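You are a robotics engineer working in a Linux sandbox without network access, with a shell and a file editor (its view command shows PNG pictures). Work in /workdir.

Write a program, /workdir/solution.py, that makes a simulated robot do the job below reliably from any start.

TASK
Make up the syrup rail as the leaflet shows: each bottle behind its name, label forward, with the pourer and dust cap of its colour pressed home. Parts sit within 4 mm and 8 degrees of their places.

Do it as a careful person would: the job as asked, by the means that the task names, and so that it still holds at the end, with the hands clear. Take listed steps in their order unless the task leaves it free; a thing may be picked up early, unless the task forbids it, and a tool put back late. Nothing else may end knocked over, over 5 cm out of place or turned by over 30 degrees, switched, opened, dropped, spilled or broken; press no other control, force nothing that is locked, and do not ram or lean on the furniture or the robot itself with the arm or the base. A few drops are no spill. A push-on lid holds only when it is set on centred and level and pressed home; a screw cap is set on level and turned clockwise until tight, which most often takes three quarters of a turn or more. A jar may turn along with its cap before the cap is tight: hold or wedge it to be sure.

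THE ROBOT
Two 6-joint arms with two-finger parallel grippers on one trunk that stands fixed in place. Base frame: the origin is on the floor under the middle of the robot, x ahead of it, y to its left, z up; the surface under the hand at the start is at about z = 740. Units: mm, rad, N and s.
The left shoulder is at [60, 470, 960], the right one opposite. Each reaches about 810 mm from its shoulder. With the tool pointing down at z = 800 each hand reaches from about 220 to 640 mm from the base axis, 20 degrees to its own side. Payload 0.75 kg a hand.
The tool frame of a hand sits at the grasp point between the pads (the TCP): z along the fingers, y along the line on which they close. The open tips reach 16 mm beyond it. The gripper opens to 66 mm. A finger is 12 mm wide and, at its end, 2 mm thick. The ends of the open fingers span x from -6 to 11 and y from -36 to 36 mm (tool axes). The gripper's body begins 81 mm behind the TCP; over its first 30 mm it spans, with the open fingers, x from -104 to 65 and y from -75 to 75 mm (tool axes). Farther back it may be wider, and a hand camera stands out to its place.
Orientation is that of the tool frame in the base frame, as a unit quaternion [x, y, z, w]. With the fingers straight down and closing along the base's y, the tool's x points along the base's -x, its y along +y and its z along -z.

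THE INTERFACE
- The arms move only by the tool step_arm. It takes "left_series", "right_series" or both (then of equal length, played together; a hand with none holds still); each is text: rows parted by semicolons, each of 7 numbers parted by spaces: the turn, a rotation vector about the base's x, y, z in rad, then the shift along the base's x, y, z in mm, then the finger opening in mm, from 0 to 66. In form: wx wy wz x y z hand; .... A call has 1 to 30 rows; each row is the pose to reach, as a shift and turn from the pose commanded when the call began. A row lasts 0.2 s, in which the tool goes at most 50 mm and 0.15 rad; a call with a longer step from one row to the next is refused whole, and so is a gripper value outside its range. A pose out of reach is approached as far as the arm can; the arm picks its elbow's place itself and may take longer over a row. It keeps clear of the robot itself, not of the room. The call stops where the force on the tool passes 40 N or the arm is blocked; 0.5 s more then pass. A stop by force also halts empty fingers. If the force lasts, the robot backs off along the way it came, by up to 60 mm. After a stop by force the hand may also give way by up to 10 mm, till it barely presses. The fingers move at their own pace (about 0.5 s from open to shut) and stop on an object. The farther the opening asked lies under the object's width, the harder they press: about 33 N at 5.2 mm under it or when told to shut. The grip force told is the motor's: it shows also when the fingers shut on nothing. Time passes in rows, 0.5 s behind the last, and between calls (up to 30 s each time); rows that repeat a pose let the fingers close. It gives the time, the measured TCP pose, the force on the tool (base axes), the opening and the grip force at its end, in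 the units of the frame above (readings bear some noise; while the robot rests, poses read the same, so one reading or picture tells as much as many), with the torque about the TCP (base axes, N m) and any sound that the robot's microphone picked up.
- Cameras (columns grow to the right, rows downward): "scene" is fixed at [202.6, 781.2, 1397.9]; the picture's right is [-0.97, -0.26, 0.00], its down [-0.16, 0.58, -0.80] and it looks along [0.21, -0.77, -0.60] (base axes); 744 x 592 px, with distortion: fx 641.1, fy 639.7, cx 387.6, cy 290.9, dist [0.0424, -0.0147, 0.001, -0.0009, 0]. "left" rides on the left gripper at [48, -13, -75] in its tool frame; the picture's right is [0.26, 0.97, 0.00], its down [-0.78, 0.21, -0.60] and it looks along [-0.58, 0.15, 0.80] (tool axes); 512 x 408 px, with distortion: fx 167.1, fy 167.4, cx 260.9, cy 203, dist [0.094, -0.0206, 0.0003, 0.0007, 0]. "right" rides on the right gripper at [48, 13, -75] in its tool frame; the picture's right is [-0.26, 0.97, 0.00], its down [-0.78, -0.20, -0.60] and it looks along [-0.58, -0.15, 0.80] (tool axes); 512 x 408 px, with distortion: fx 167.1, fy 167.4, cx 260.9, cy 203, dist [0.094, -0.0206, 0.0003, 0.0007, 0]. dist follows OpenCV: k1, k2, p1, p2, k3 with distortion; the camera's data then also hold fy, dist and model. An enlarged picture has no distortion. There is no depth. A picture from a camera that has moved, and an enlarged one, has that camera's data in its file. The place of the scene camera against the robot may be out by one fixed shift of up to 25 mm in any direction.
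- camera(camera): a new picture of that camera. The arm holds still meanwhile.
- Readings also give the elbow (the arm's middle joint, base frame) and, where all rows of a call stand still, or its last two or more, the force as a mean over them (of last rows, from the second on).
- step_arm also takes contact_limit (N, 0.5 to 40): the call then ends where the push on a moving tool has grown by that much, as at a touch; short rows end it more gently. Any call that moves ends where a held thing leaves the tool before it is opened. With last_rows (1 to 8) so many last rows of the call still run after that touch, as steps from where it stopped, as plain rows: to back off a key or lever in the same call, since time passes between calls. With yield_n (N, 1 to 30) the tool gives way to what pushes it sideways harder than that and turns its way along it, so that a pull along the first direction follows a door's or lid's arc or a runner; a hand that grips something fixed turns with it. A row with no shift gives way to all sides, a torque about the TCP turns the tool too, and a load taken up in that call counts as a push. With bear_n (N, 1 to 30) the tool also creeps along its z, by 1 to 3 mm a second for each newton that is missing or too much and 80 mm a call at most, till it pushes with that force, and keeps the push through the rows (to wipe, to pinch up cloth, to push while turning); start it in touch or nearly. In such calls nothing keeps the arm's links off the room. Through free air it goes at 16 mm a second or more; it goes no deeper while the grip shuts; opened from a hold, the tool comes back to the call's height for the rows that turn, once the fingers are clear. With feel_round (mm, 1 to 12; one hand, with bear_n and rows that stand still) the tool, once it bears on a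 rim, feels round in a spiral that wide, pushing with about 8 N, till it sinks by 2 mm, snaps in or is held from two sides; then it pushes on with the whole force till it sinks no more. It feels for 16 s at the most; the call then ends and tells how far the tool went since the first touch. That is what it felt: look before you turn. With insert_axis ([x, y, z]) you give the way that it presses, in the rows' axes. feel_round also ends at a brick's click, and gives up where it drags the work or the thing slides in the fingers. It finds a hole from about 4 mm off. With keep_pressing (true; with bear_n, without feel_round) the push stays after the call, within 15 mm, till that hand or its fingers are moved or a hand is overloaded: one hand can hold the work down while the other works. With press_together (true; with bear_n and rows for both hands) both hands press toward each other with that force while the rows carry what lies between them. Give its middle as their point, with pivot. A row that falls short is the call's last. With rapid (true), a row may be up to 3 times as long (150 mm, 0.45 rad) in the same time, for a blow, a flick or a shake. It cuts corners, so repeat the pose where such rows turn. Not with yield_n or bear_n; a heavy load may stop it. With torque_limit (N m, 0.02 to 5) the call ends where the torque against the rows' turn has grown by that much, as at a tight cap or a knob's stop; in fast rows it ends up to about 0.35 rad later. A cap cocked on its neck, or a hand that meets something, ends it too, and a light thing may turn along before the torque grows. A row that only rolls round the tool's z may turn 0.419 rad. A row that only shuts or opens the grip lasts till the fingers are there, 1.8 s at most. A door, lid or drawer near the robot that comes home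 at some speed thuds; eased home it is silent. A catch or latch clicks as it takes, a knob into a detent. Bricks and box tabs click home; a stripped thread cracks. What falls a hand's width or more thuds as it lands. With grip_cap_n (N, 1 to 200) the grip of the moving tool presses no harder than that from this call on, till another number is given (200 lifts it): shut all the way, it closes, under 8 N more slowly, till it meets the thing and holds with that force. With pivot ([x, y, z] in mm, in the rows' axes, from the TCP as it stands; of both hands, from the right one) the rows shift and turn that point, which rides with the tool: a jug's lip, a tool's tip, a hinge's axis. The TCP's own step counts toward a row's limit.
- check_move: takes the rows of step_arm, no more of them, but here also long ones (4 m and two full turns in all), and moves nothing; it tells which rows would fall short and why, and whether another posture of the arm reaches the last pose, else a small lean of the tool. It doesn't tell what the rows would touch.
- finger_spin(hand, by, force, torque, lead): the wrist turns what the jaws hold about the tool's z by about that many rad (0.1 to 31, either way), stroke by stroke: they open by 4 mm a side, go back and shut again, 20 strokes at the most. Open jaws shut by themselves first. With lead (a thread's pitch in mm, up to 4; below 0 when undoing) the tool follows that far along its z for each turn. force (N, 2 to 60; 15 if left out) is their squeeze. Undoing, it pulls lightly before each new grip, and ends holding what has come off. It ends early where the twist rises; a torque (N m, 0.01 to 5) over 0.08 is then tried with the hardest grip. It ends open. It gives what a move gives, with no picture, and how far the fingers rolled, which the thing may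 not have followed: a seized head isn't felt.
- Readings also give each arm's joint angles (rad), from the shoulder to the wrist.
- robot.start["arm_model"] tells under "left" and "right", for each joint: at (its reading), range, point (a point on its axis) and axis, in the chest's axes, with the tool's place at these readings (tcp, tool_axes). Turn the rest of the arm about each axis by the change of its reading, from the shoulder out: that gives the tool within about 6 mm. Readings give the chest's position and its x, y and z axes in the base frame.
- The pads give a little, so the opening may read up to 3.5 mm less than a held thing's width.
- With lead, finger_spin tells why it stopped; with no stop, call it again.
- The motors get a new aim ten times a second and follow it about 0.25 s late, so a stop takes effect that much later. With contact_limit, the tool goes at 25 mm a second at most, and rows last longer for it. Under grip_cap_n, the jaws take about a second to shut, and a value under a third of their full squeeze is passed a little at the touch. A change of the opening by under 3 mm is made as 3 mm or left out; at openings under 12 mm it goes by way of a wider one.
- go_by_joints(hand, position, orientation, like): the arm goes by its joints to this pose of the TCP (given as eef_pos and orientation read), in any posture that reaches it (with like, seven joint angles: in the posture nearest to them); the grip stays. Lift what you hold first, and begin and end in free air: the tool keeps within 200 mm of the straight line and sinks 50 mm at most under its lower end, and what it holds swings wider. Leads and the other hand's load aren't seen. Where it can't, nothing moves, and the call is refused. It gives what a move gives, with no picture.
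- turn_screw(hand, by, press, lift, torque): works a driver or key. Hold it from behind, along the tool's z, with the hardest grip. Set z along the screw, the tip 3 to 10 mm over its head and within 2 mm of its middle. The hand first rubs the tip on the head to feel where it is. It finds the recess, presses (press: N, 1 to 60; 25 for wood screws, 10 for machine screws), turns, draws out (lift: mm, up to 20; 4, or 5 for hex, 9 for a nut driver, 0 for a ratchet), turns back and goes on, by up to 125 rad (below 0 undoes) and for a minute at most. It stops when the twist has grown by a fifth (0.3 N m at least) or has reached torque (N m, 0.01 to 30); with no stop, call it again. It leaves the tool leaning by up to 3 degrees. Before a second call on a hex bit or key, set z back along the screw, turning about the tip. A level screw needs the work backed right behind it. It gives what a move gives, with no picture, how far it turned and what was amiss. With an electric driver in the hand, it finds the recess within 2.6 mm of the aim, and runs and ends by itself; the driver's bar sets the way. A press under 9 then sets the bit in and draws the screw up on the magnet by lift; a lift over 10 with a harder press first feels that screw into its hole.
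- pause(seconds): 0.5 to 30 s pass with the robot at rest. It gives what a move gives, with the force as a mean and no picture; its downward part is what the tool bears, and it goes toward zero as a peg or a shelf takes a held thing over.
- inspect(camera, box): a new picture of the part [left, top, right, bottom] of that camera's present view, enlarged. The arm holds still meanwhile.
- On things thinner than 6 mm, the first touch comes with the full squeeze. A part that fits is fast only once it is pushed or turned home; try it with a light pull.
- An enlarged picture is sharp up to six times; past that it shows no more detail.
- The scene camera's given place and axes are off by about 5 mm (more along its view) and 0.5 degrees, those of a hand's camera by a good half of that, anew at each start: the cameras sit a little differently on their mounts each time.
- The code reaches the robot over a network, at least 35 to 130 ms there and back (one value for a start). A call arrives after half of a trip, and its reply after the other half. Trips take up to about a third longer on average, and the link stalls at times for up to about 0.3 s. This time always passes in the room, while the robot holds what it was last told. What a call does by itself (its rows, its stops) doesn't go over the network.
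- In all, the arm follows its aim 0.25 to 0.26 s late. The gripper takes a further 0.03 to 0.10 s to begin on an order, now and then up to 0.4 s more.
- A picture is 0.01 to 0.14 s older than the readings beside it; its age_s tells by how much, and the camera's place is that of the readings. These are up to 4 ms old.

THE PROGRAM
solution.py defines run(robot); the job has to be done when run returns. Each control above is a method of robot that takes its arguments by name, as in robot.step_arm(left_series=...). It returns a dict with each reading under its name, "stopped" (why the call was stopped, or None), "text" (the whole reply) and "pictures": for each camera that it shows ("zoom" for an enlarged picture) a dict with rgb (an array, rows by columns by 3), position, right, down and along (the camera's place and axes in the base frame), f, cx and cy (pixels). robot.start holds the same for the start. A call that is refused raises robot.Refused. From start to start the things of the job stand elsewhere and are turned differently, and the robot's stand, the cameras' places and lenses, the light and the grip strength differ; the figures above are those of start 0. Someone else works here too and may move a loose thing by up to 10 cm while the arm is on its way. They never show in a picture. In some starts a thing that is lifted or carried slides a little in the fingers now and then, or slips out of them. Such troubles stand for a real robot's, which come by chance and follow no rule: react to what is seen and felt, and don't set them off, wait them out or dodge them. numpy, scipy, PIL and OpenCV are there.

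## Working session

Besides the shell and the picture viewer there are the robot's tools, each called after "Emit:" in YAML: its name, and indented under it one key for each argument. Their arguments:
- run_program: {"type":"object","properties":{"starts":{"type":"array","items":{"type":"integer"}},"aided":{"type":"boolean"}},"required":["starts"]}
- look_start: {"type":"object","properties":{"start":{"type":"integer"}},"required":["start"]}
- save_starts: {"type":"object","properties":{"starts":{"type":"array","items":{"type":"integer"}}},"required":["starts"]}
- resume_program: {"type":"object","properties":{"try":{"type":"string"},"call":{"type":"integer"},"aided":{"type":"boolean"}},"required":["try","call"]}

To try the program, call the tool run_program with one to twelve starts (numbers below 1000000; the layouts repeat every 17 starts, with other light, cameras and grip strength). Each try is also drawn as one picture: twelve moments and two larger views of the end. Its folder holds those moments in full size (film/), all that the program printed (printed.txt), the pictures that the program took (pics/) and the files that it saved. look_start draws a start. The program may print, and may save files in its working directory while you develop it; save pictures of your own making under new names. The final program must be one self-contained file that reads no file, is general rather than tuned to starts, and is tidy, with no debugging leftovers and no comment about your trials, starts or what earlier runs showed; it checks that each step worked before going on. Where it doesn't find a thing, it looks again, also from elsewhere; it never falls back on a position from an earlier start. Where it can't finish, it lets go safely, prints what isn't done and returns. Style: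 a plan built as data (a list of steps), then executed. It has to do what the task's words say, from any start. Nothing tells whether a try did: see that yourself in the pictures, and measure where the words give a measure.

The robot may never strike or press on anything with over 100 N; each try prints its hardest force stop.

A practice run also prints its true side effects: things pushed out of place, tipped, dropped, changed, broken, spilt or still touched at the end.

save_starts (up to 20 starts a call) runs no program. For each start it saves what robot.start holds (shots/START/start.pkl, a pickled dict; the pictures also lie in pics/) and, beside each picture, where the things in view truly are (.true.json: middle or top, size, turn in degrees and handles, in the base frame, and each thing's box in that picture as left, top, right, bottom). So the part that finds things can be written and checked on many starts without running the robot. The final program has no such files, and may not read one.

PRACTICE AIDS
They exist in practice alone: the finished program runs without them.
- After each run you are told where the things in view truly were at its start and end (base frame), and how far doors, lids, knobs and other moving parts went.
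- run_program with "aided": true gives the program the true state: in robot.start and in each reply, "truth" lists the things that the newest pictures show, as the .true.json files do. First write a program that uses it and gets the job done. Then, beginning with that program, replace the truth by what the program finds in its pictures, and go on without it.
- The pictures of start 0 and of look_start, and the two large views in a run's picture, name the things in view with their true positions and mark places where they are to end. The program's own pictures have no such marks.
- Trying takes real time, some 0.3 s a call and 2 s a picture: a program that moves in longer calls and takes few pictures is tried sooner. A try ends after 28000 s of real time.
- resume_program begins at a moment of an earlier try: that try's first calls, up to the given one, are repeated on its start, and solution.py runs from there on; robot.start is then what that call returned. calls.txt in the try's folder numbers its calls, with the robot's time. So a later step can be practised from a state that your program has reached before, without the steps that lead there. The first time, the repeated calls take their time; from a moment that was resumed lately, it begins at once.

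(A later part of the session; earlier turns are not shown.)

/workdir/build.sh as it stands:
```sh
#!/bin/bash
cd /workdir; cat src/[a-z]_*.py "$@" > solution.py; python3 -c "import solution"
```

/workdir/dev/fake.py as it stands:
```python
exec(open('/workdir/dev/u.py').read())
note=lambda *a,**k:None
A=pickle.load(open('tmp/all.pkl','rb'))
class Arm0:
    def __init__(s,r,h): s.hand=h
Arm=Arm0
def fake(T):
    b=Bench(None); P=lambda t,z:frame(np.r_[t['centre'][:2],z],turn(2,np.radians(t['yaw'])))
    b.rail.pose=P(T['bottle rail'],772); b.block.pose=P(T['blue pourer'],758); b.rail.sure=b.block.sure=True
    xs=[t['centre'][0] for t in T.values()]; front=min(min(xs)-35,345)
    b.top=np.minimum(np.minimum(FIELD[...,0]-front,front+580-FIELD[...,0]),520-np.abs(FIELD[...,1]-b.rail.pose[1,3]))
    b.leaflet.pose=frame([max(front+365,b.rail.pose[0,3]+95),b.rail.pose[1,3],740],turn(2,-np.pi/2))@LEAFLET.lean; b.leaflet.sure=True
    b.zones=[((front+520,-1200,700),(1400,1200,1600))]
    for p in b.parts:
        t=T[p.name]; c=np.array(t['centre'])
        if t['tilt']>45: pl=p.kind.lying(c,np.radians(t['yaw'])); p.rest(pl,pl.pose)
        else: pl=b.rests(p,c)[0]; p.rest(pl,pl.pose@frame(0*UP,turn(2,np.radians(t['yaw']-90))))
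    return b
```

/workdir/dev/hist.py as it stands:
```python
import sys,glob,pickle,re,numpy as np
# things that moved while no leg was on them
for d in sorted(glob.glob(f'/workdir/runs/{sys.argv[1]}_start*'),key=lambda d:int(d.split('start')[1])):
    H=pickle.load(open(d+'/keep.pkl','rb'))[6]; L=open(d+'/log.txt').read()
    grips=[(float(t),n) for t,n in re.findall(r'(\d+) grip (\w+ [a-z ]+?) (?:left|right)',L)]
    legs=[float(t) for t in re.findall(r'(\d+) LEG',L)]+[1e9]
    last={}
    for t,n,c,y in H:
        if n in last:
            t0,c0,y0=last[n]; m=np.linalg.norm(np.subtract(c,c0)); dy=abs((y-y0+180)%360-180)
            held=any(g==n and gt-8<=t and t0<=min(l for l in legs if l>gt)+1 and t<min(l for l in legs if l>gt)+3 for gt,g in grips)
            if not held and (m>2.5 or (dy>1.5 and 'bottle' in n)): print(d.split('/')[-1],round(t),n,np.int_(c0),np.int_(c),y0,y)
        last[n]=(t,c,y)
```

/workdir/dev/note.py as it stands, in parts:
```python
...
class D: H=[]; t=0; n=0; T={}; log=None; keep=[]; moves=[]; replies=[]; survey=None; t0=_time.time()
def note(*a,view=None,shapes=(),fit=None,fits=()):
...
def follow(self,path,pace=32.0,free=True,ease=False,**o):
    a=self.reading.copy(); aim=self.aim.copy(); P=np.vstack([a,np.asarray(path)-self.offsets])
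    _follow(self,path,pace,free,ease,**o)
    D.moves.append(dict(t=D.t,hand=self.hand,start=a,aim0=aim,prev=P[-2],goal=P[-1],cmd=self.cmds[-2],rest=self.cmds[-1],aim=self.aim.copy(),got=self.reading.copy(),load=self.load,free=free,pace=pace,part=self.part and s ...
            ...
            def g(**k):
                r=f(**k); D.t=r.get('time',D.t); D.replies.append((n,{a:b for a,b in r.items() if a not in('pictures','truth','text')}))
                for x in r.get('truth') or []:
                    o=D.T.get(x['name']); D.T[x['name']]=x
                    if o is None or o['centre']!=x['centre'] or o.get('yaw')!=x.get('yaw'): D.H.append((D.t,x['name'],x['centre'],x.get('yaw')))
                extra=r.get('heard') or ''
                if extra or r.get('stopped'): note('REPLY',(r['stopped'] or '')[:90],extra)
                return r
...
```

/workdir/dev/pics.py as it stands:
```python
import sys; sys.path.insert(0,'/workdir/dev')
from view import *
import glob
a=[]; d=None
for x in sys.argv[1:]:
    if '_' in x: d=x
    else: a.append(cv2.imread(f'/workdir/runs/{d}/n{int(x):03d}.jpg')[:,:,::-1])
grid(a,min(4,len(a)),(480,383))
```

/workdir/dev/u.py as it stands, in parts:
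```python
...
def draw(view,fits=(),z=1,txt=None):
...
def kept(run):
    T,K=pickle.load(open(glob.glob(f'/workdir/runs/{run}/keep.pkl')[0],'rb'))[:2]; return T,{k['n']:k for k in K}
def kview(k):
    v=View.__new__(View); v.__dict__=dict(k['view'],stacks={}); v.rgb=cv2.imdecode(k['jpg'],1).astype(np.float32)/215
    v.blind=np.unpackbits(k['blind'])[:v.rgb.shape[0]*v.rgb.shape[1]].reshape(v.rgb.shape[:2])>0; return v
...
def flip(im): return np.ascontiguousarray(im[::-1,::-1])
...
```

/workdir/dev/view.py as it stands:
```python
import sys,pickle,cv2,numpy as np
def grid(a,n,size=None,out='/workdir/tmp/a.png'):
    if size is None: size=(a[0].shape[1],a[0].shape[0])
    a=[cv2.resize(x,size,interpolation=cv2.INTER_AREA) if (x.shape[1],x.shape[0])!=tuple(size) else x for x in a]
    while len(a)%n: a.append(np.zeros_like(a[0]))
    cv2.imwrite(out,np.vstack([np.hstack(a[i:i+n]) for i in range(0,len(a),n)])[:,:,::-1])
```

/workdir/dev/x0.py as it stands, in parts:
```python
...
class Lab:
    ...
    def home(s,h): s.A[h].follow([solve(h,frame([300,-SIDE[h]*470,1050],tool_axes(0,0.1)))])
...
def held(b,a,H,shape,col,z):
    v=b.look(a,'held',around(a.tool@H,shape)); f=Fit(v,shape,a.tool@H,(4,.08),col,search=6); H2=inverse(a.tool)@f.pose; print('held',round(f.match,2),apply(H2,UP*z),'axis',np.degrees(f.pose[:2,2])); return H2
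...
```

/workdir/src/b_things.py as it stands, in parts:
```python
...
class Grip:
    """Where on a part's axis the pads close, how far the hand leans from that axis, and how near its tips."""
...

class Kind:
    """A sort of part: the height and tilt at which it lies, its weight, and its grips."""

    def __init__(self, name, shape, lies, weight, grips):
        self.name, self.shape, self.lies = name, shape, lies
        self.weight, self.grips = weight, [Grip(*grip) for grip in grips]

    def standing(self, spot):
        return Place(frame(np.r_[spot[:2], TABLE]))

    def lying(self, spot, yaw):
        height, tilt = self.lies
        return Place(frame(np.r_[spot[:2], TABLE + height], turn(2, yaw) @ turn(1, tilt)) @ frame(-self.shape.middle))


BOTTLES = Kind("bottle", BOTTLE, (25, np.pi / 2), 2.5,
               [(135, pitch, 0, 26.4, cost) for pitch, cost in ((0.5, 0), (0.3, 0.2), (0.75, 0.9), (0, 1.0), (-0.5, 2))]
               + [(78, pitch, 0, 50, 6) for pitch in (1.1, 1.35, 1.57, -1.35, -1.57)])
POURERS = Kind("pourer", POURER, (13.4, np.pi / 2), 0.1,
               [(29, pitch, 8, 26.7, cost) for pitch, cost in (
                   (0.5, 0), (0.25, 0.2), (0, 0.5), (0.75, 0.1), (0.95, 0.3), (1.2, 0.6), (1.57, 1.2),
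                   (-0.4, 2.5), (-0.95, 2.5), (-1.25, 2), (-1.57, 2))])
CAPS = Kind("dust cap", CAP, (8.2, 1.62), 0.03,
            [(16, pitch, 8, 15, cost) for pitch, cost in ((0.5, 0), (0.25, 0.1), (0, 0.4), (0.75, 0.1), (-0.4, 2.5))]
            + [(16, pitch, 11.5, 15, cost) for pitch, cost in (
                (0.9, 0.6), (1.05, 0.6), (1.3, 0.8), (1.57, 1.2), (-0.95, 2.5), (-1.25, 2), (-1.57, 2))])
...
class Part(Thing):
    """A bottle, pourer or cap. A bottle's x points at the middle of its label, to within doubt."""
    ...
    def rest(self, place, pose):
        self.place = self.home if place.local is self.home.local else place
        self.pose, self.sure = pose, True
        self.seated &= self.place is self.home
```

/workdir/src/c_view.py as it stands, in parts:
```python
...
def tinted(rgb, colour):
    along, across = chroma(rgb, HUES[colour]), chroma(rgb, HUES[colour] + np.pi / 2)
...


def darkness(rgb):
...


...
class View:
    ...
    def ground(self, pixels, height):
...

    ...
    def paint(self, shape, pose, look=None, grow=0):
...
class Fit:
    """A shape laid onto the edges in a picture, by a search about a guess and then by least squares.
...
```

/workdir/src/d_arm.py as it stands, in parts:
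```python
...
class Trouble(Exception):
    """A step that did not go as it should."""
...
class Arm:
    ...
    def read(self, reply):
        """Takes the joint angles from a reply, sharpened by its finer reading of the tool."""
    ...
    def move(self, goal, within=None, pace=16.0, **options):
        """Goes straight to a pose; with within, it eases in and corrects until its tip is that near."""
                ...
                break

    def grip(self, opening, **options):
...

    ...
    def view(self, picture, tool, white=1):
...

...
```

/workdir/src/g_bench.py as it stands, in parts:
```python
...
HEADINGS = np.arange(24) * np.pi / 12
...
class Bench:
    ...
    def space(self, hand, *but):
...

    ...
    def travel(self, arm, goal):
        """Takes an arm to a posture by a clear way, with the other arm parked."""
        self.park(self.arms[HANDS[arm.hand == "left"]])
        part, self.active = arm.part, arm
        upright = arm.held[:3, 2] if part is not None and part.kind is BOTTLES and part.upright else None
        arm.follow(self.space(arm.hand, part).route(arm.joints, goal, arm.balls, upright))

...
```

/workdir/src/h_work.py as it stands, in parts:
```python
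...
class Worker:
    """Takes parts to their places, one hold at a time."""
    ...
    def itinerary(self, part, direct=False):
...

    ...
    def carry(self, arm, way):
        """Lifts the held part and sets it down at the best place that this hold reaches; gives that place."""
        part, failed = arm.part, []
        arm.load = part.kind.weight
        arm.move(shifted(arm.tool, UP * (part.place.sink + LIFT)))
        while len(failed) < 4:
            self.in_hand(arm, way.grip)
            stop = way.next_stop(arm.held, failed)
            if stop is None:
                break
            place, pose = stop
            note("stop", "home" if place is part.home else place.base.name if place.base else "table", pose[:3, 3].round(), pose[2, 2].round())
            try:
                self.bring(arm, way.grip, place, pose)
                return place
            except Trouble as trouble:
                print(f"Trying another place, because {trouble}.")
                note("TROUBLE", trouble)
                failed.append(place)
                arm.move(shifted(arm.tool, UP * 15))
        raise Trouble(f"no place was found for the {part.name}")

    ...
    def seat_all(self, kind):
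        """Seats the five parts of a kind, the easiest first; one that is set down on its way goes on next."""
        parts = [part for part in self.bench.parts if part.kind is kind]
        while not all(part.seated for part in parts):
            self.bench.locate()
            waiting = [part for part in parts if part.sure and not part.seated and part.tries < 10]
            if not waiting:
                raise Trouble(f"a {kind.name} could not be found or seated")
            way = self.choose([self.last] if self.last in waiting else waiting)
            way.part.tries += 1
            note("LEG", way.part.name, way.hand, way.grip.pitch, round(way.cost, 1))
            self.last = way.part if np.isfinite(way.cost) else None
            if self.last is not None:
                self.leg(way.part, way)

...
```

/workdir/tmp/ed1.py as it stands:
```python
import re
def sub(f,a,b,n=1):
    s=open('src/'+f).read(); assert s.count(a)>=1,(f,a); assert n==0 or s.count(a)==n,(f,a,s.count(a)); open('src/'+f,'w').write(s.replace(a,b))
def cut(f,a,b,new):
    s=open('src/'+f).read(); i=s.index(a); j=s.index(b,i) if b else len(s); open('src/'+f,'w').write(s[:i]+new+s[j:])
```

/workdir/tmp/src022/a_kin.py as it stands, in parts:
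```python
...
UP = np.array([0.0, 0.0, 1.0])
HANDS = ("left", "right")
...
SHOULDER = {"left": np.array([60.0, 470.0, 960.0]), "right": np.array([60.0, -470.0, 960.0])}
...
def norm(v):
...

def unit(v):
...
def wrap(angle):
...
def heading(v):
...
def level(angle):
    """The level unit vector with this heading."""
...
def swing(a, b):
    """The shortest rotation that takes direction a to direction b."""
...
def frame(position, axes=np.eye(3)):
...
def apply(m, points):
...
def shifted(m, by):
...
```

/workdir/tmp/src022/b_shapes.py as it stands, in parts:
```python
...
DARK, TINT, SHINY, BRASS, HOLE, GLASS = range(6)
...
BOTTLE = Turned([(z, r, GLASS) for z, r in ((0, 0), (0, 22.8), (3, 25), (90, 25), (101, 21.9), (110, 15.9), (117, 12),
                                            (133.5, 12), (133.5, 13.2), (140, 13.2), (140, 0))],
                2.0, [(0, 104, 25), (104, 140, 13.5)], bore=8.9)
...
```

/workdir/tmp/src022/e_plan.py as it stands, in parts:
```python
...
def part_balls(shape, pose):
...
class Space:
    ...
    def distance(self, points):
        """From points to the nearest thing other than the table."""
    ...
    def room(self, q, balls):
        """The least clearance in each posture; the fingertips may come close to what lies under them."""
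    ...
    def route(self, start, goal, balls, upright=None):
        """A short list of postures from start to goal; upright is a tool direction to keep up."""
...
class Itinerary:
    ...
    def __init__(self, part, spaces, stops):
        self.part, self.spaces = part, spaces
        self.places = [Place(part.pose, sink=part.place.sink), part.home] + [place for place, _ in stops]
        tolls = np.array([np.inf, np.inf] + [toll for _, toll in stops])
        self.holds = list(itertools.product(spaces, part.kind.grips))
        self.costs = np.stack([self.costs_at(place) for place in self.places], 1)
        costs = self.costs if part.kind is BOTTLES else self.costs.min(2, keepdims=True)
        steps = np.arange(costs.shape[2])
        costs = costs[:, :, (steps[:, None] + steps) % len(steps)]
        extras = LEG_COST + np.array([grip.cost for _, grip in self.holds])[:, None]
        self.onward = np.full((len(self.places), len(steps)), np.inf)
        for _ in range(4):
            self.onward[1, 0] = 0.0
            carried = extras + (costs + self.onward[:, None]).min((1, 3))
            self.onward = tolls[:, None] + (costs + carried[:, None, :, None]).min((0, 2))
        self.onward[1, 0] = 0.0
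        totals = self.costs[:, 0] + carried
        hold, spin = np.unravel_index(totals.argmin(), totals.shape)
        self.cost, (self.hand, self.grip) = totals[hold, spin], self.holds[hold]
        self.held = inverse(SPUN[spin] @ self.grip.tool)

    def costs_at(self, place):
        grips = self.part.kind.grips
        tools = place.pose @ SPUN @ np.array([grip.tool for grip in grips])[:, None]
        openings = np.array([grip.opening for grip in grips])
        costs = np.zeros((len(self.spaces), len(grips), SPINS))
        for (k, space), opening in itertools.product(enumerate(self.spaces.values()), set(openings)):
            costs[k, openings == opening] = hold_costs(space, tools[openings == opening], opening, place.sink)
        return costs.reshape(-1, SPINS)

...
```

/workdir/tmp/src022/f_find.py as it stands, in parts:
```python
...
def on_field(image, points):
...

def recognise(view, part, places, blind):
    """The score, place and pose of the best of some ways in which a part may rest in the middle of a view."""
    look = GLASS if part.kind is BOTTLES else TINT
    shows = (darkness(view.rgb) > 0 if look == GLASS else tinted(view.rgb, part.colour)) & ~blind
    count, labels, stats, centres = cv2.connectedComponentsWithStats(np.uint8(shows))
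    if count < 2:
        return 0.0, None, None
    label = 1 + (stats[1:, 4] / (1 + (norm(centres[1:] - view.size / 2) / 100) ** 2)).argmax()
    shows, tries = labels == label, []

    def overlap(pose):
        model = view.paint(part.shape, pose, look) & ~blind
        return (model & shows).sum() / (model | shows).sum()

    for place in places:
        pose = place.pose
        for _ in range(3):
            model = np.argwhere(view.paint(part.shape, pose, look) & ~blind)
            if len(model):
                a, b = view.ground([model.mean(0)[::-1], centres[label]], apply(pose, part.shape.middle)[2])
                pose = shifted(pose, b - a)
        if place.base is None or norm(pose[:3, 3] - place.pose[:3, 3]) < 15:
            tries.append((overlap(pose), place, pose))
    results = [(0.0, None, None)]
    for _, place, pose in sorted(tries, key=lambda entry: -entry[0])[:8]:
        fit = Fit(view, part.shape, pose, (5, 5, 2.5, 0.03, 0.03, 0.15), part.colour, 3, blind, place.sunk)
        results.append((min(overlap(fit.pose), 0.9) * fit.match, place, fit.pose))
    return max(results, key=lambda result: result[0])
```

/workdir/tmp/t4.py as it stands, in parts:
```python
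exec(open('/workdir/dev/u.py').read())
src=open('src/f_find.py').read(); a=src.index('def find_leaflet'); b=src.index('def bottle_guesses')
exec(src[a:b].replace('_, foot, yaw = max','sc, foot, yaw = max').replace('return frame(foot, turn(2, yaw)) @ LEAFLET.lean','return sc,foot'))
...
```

```bash
cd /workdir && python3 dev/pics.py 025_start22 46 48 51 55; python3 - <<'E'
import pickle,numpy as np
P=pickle.load(open('/workdir/runs/025_start22/keep.pkl','rb'))
print(P[0]['berry bottle'], [(round(t),c,y) for t,n,c,y in P[6] if n=='berry bottle' and t>416]); print(P[5]['leaflet'][:3,3].round())
P=pickle.load(open('/workdir/runs/025_start18/keep.pkl','rb'))
print([(round(t),c,y) for t,n,c,y in P[6] if n=='orgeat bottle' and 196<t<260])
E
python3 - <<'E'
import cv2,glob,numpy as np
a=cv2.imread('/workdir/tmp/a.png'); f=sorted(glob.glob('/workdir/runs/025_start22/pics/*scene.png'))[-1]; b=cv2.imread(f)
cv2.imwrite('/workdir/tmp/a.png',np.hstack([cv2.resize(a,(1280,255)),cv2.resize(b[120:420,250:700],(382,255))]))
E
```

```text
{'name': 'berry bottle', 'centre': [742.0, -168.0, 763.0], 'size': [50.0, 50.0, 140.0], 'yaw': -66.0, 'tilt': 92, 'foot_top_z': [727.0, 798.0]} [(416, [654.0, -215.0, 826.0], -147.0), (416, [654.0, -215.0, 827.0], -147.0), (419, [742.0, -169.0, 763.0], -67.0), (420, [742.0, -168.0, 763.0], -66.0)]
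[640.  56. 740.]
[(198, [625.0, 246.0, 765.0], -49.0)]
```

View /workdir/tmp/a.png

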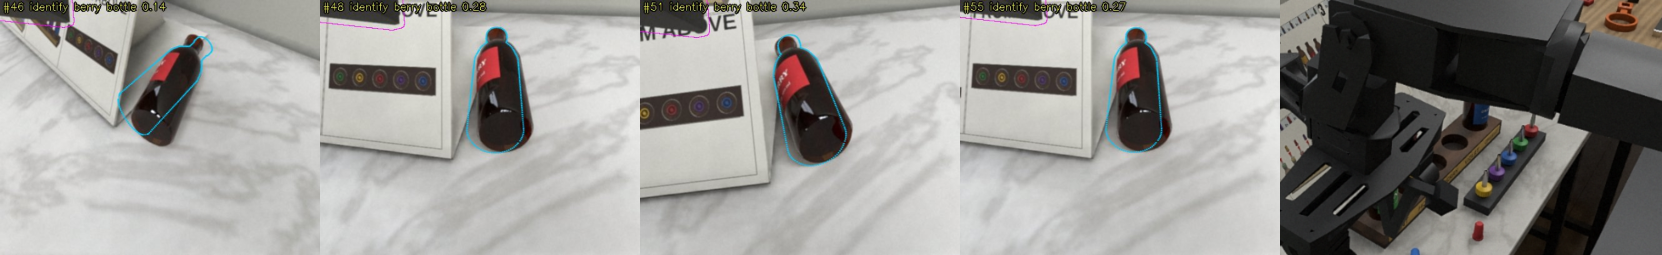

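```bash
cd /workdir && cat > tmp/ed2.py <<'E'
exec(open('tmp/ed1.py').read())
cut('f_find.py',"def recognise(",None,'''def recognise(view, part, places, blind):
    """The score, place and pose of the best of some ways in which a part may rest in the middle of a view."""
    look, size = GLASS if part.kind is BOTTLES else TINT, part.shape.length / 12
    shows = np.uint8((darkness(view.rgb) > 0 if look == GLASS else tinted(view.rgb, part.colour)) & ~blind)
    if look == GLASS:
        shows = cv2.morphologyEx(cv2.morphologyEx(shows, cv2.MORPH_CLOSE, np.ones((3, 3))), cv2.MORPH_OPEN, np.ones((11, 11)))
    count, labels, stats, centres = cv2.connectedComponentsWithStats(shows)
    if count < 2:
        return 0.0, None, None
    label = 1 + (stats[1:, 4] / (1 + (norm(centres[1:] - view.size / 2) / 100) ** 2)).argmax()
    shows, tries = labels == label, []

    def overlap(pose):
        model = view.paint(part.shape, pose, look) & ~blind
        return (model & shows).sum() / (model | shows).sum()

    for place in places:
        pose = place.pose
        for _ in range(3):
            model = np.argwhere(view.paint(part.shape, pose, look) & ~blind)
            if len(model):
                a, b = view.ground([model.mean(0)[::-1], centres[label]], apply(pose, part.shape.middle)[2])
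                pose = shifted(pose, b - a)
        if place.base is None or norm(pose[:3, 3] - place.pose[:3, 3]) < 15:
            tries.append((overlap(pose), place, pose))
    results = [(0.0, None, None)]
    for _, place, pose in sorted(tries, key=lambda entry: -entry[0])[:8]:
        spread = (size + 2.5, size + 2.5, 2.5, 0.03, 0.03, 0.15)
        fit = Fit(view, part.shape, pose, spread, part.colour, size, blind, place.sunk)
        results.append((min(overlap(fit.pose), 0.9) * fit.match, place, fit.pose))
    return max(results, key=lambda result: result[0])
''')
E
python3 tmp/ed2.py; cat > tmp/t11.py <<'E'
exec(open('dev/u.py').read())
T,K=kept('025_start22'); a=[]
p=Part(BOTTLES,'red',None)
for n in range(46,60):
    v=kview(K[n]); pt=v.ground(v.size/2,765)
    s,pl,pose=recognise(v,p,[BOTTLES.standing(pt)]+[BOTTLES.lying(pt,y) for y in HEADINGS],v.blind)
    if pose is not None: print(n,round(s,2),apply(pose,BOTTLE.middle).round(),np.degrees(heading(pose[:3,2])).round(),end=' | ')
    if n in(46,47,48,51): a.append(flip(draw(v,[(BOTTLE,pose)])))
grid(a,4,(320,255))
E
python3 tmp/t11.py
```

```text
46 0.86 [ 750. -166.  764.] 21.0 | 47 0.02 [843. 350. 764.] 92.0 | 48 0.8 [ 749. -167.  766.] 21.0 | 49 0.05 [843. 328. 764.] 93.0 | 50 0.8 [ 750. -167.  766.] 21.0 | 51 0.35 [ 749. -165.  765.] 16.0 | 52 0.02 [842. 333. 764.] 94.0 | 53 0.87 [ 750. -166.  763.] 21.0 | 54 0.03 [842. 341. 764.] 93.0 | 55 0.78 [ 750. -167.  766.] 21.0 | 56 0.37 [ 748. -166.  765.] 16.0 | 57 0.04 [845. 326. 764.] 90.0 | 58 0.35 [ 750. -163.  764.] 26.0 | 59 0.02 [842. 339. 764.] 94.0 | 
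```

View /workdir/tmp/a.png

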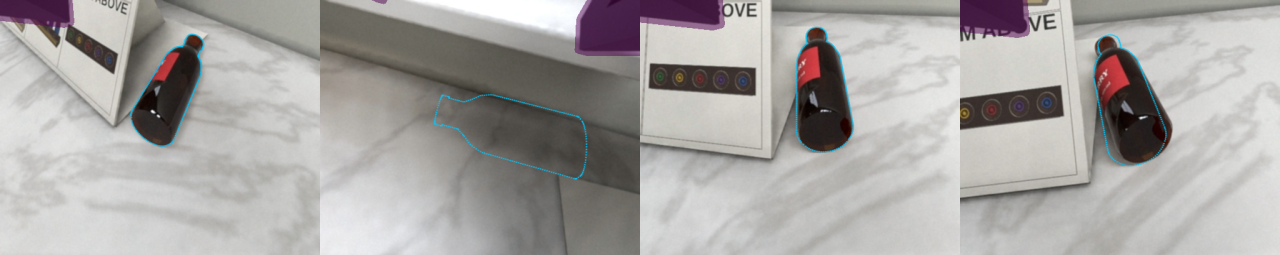

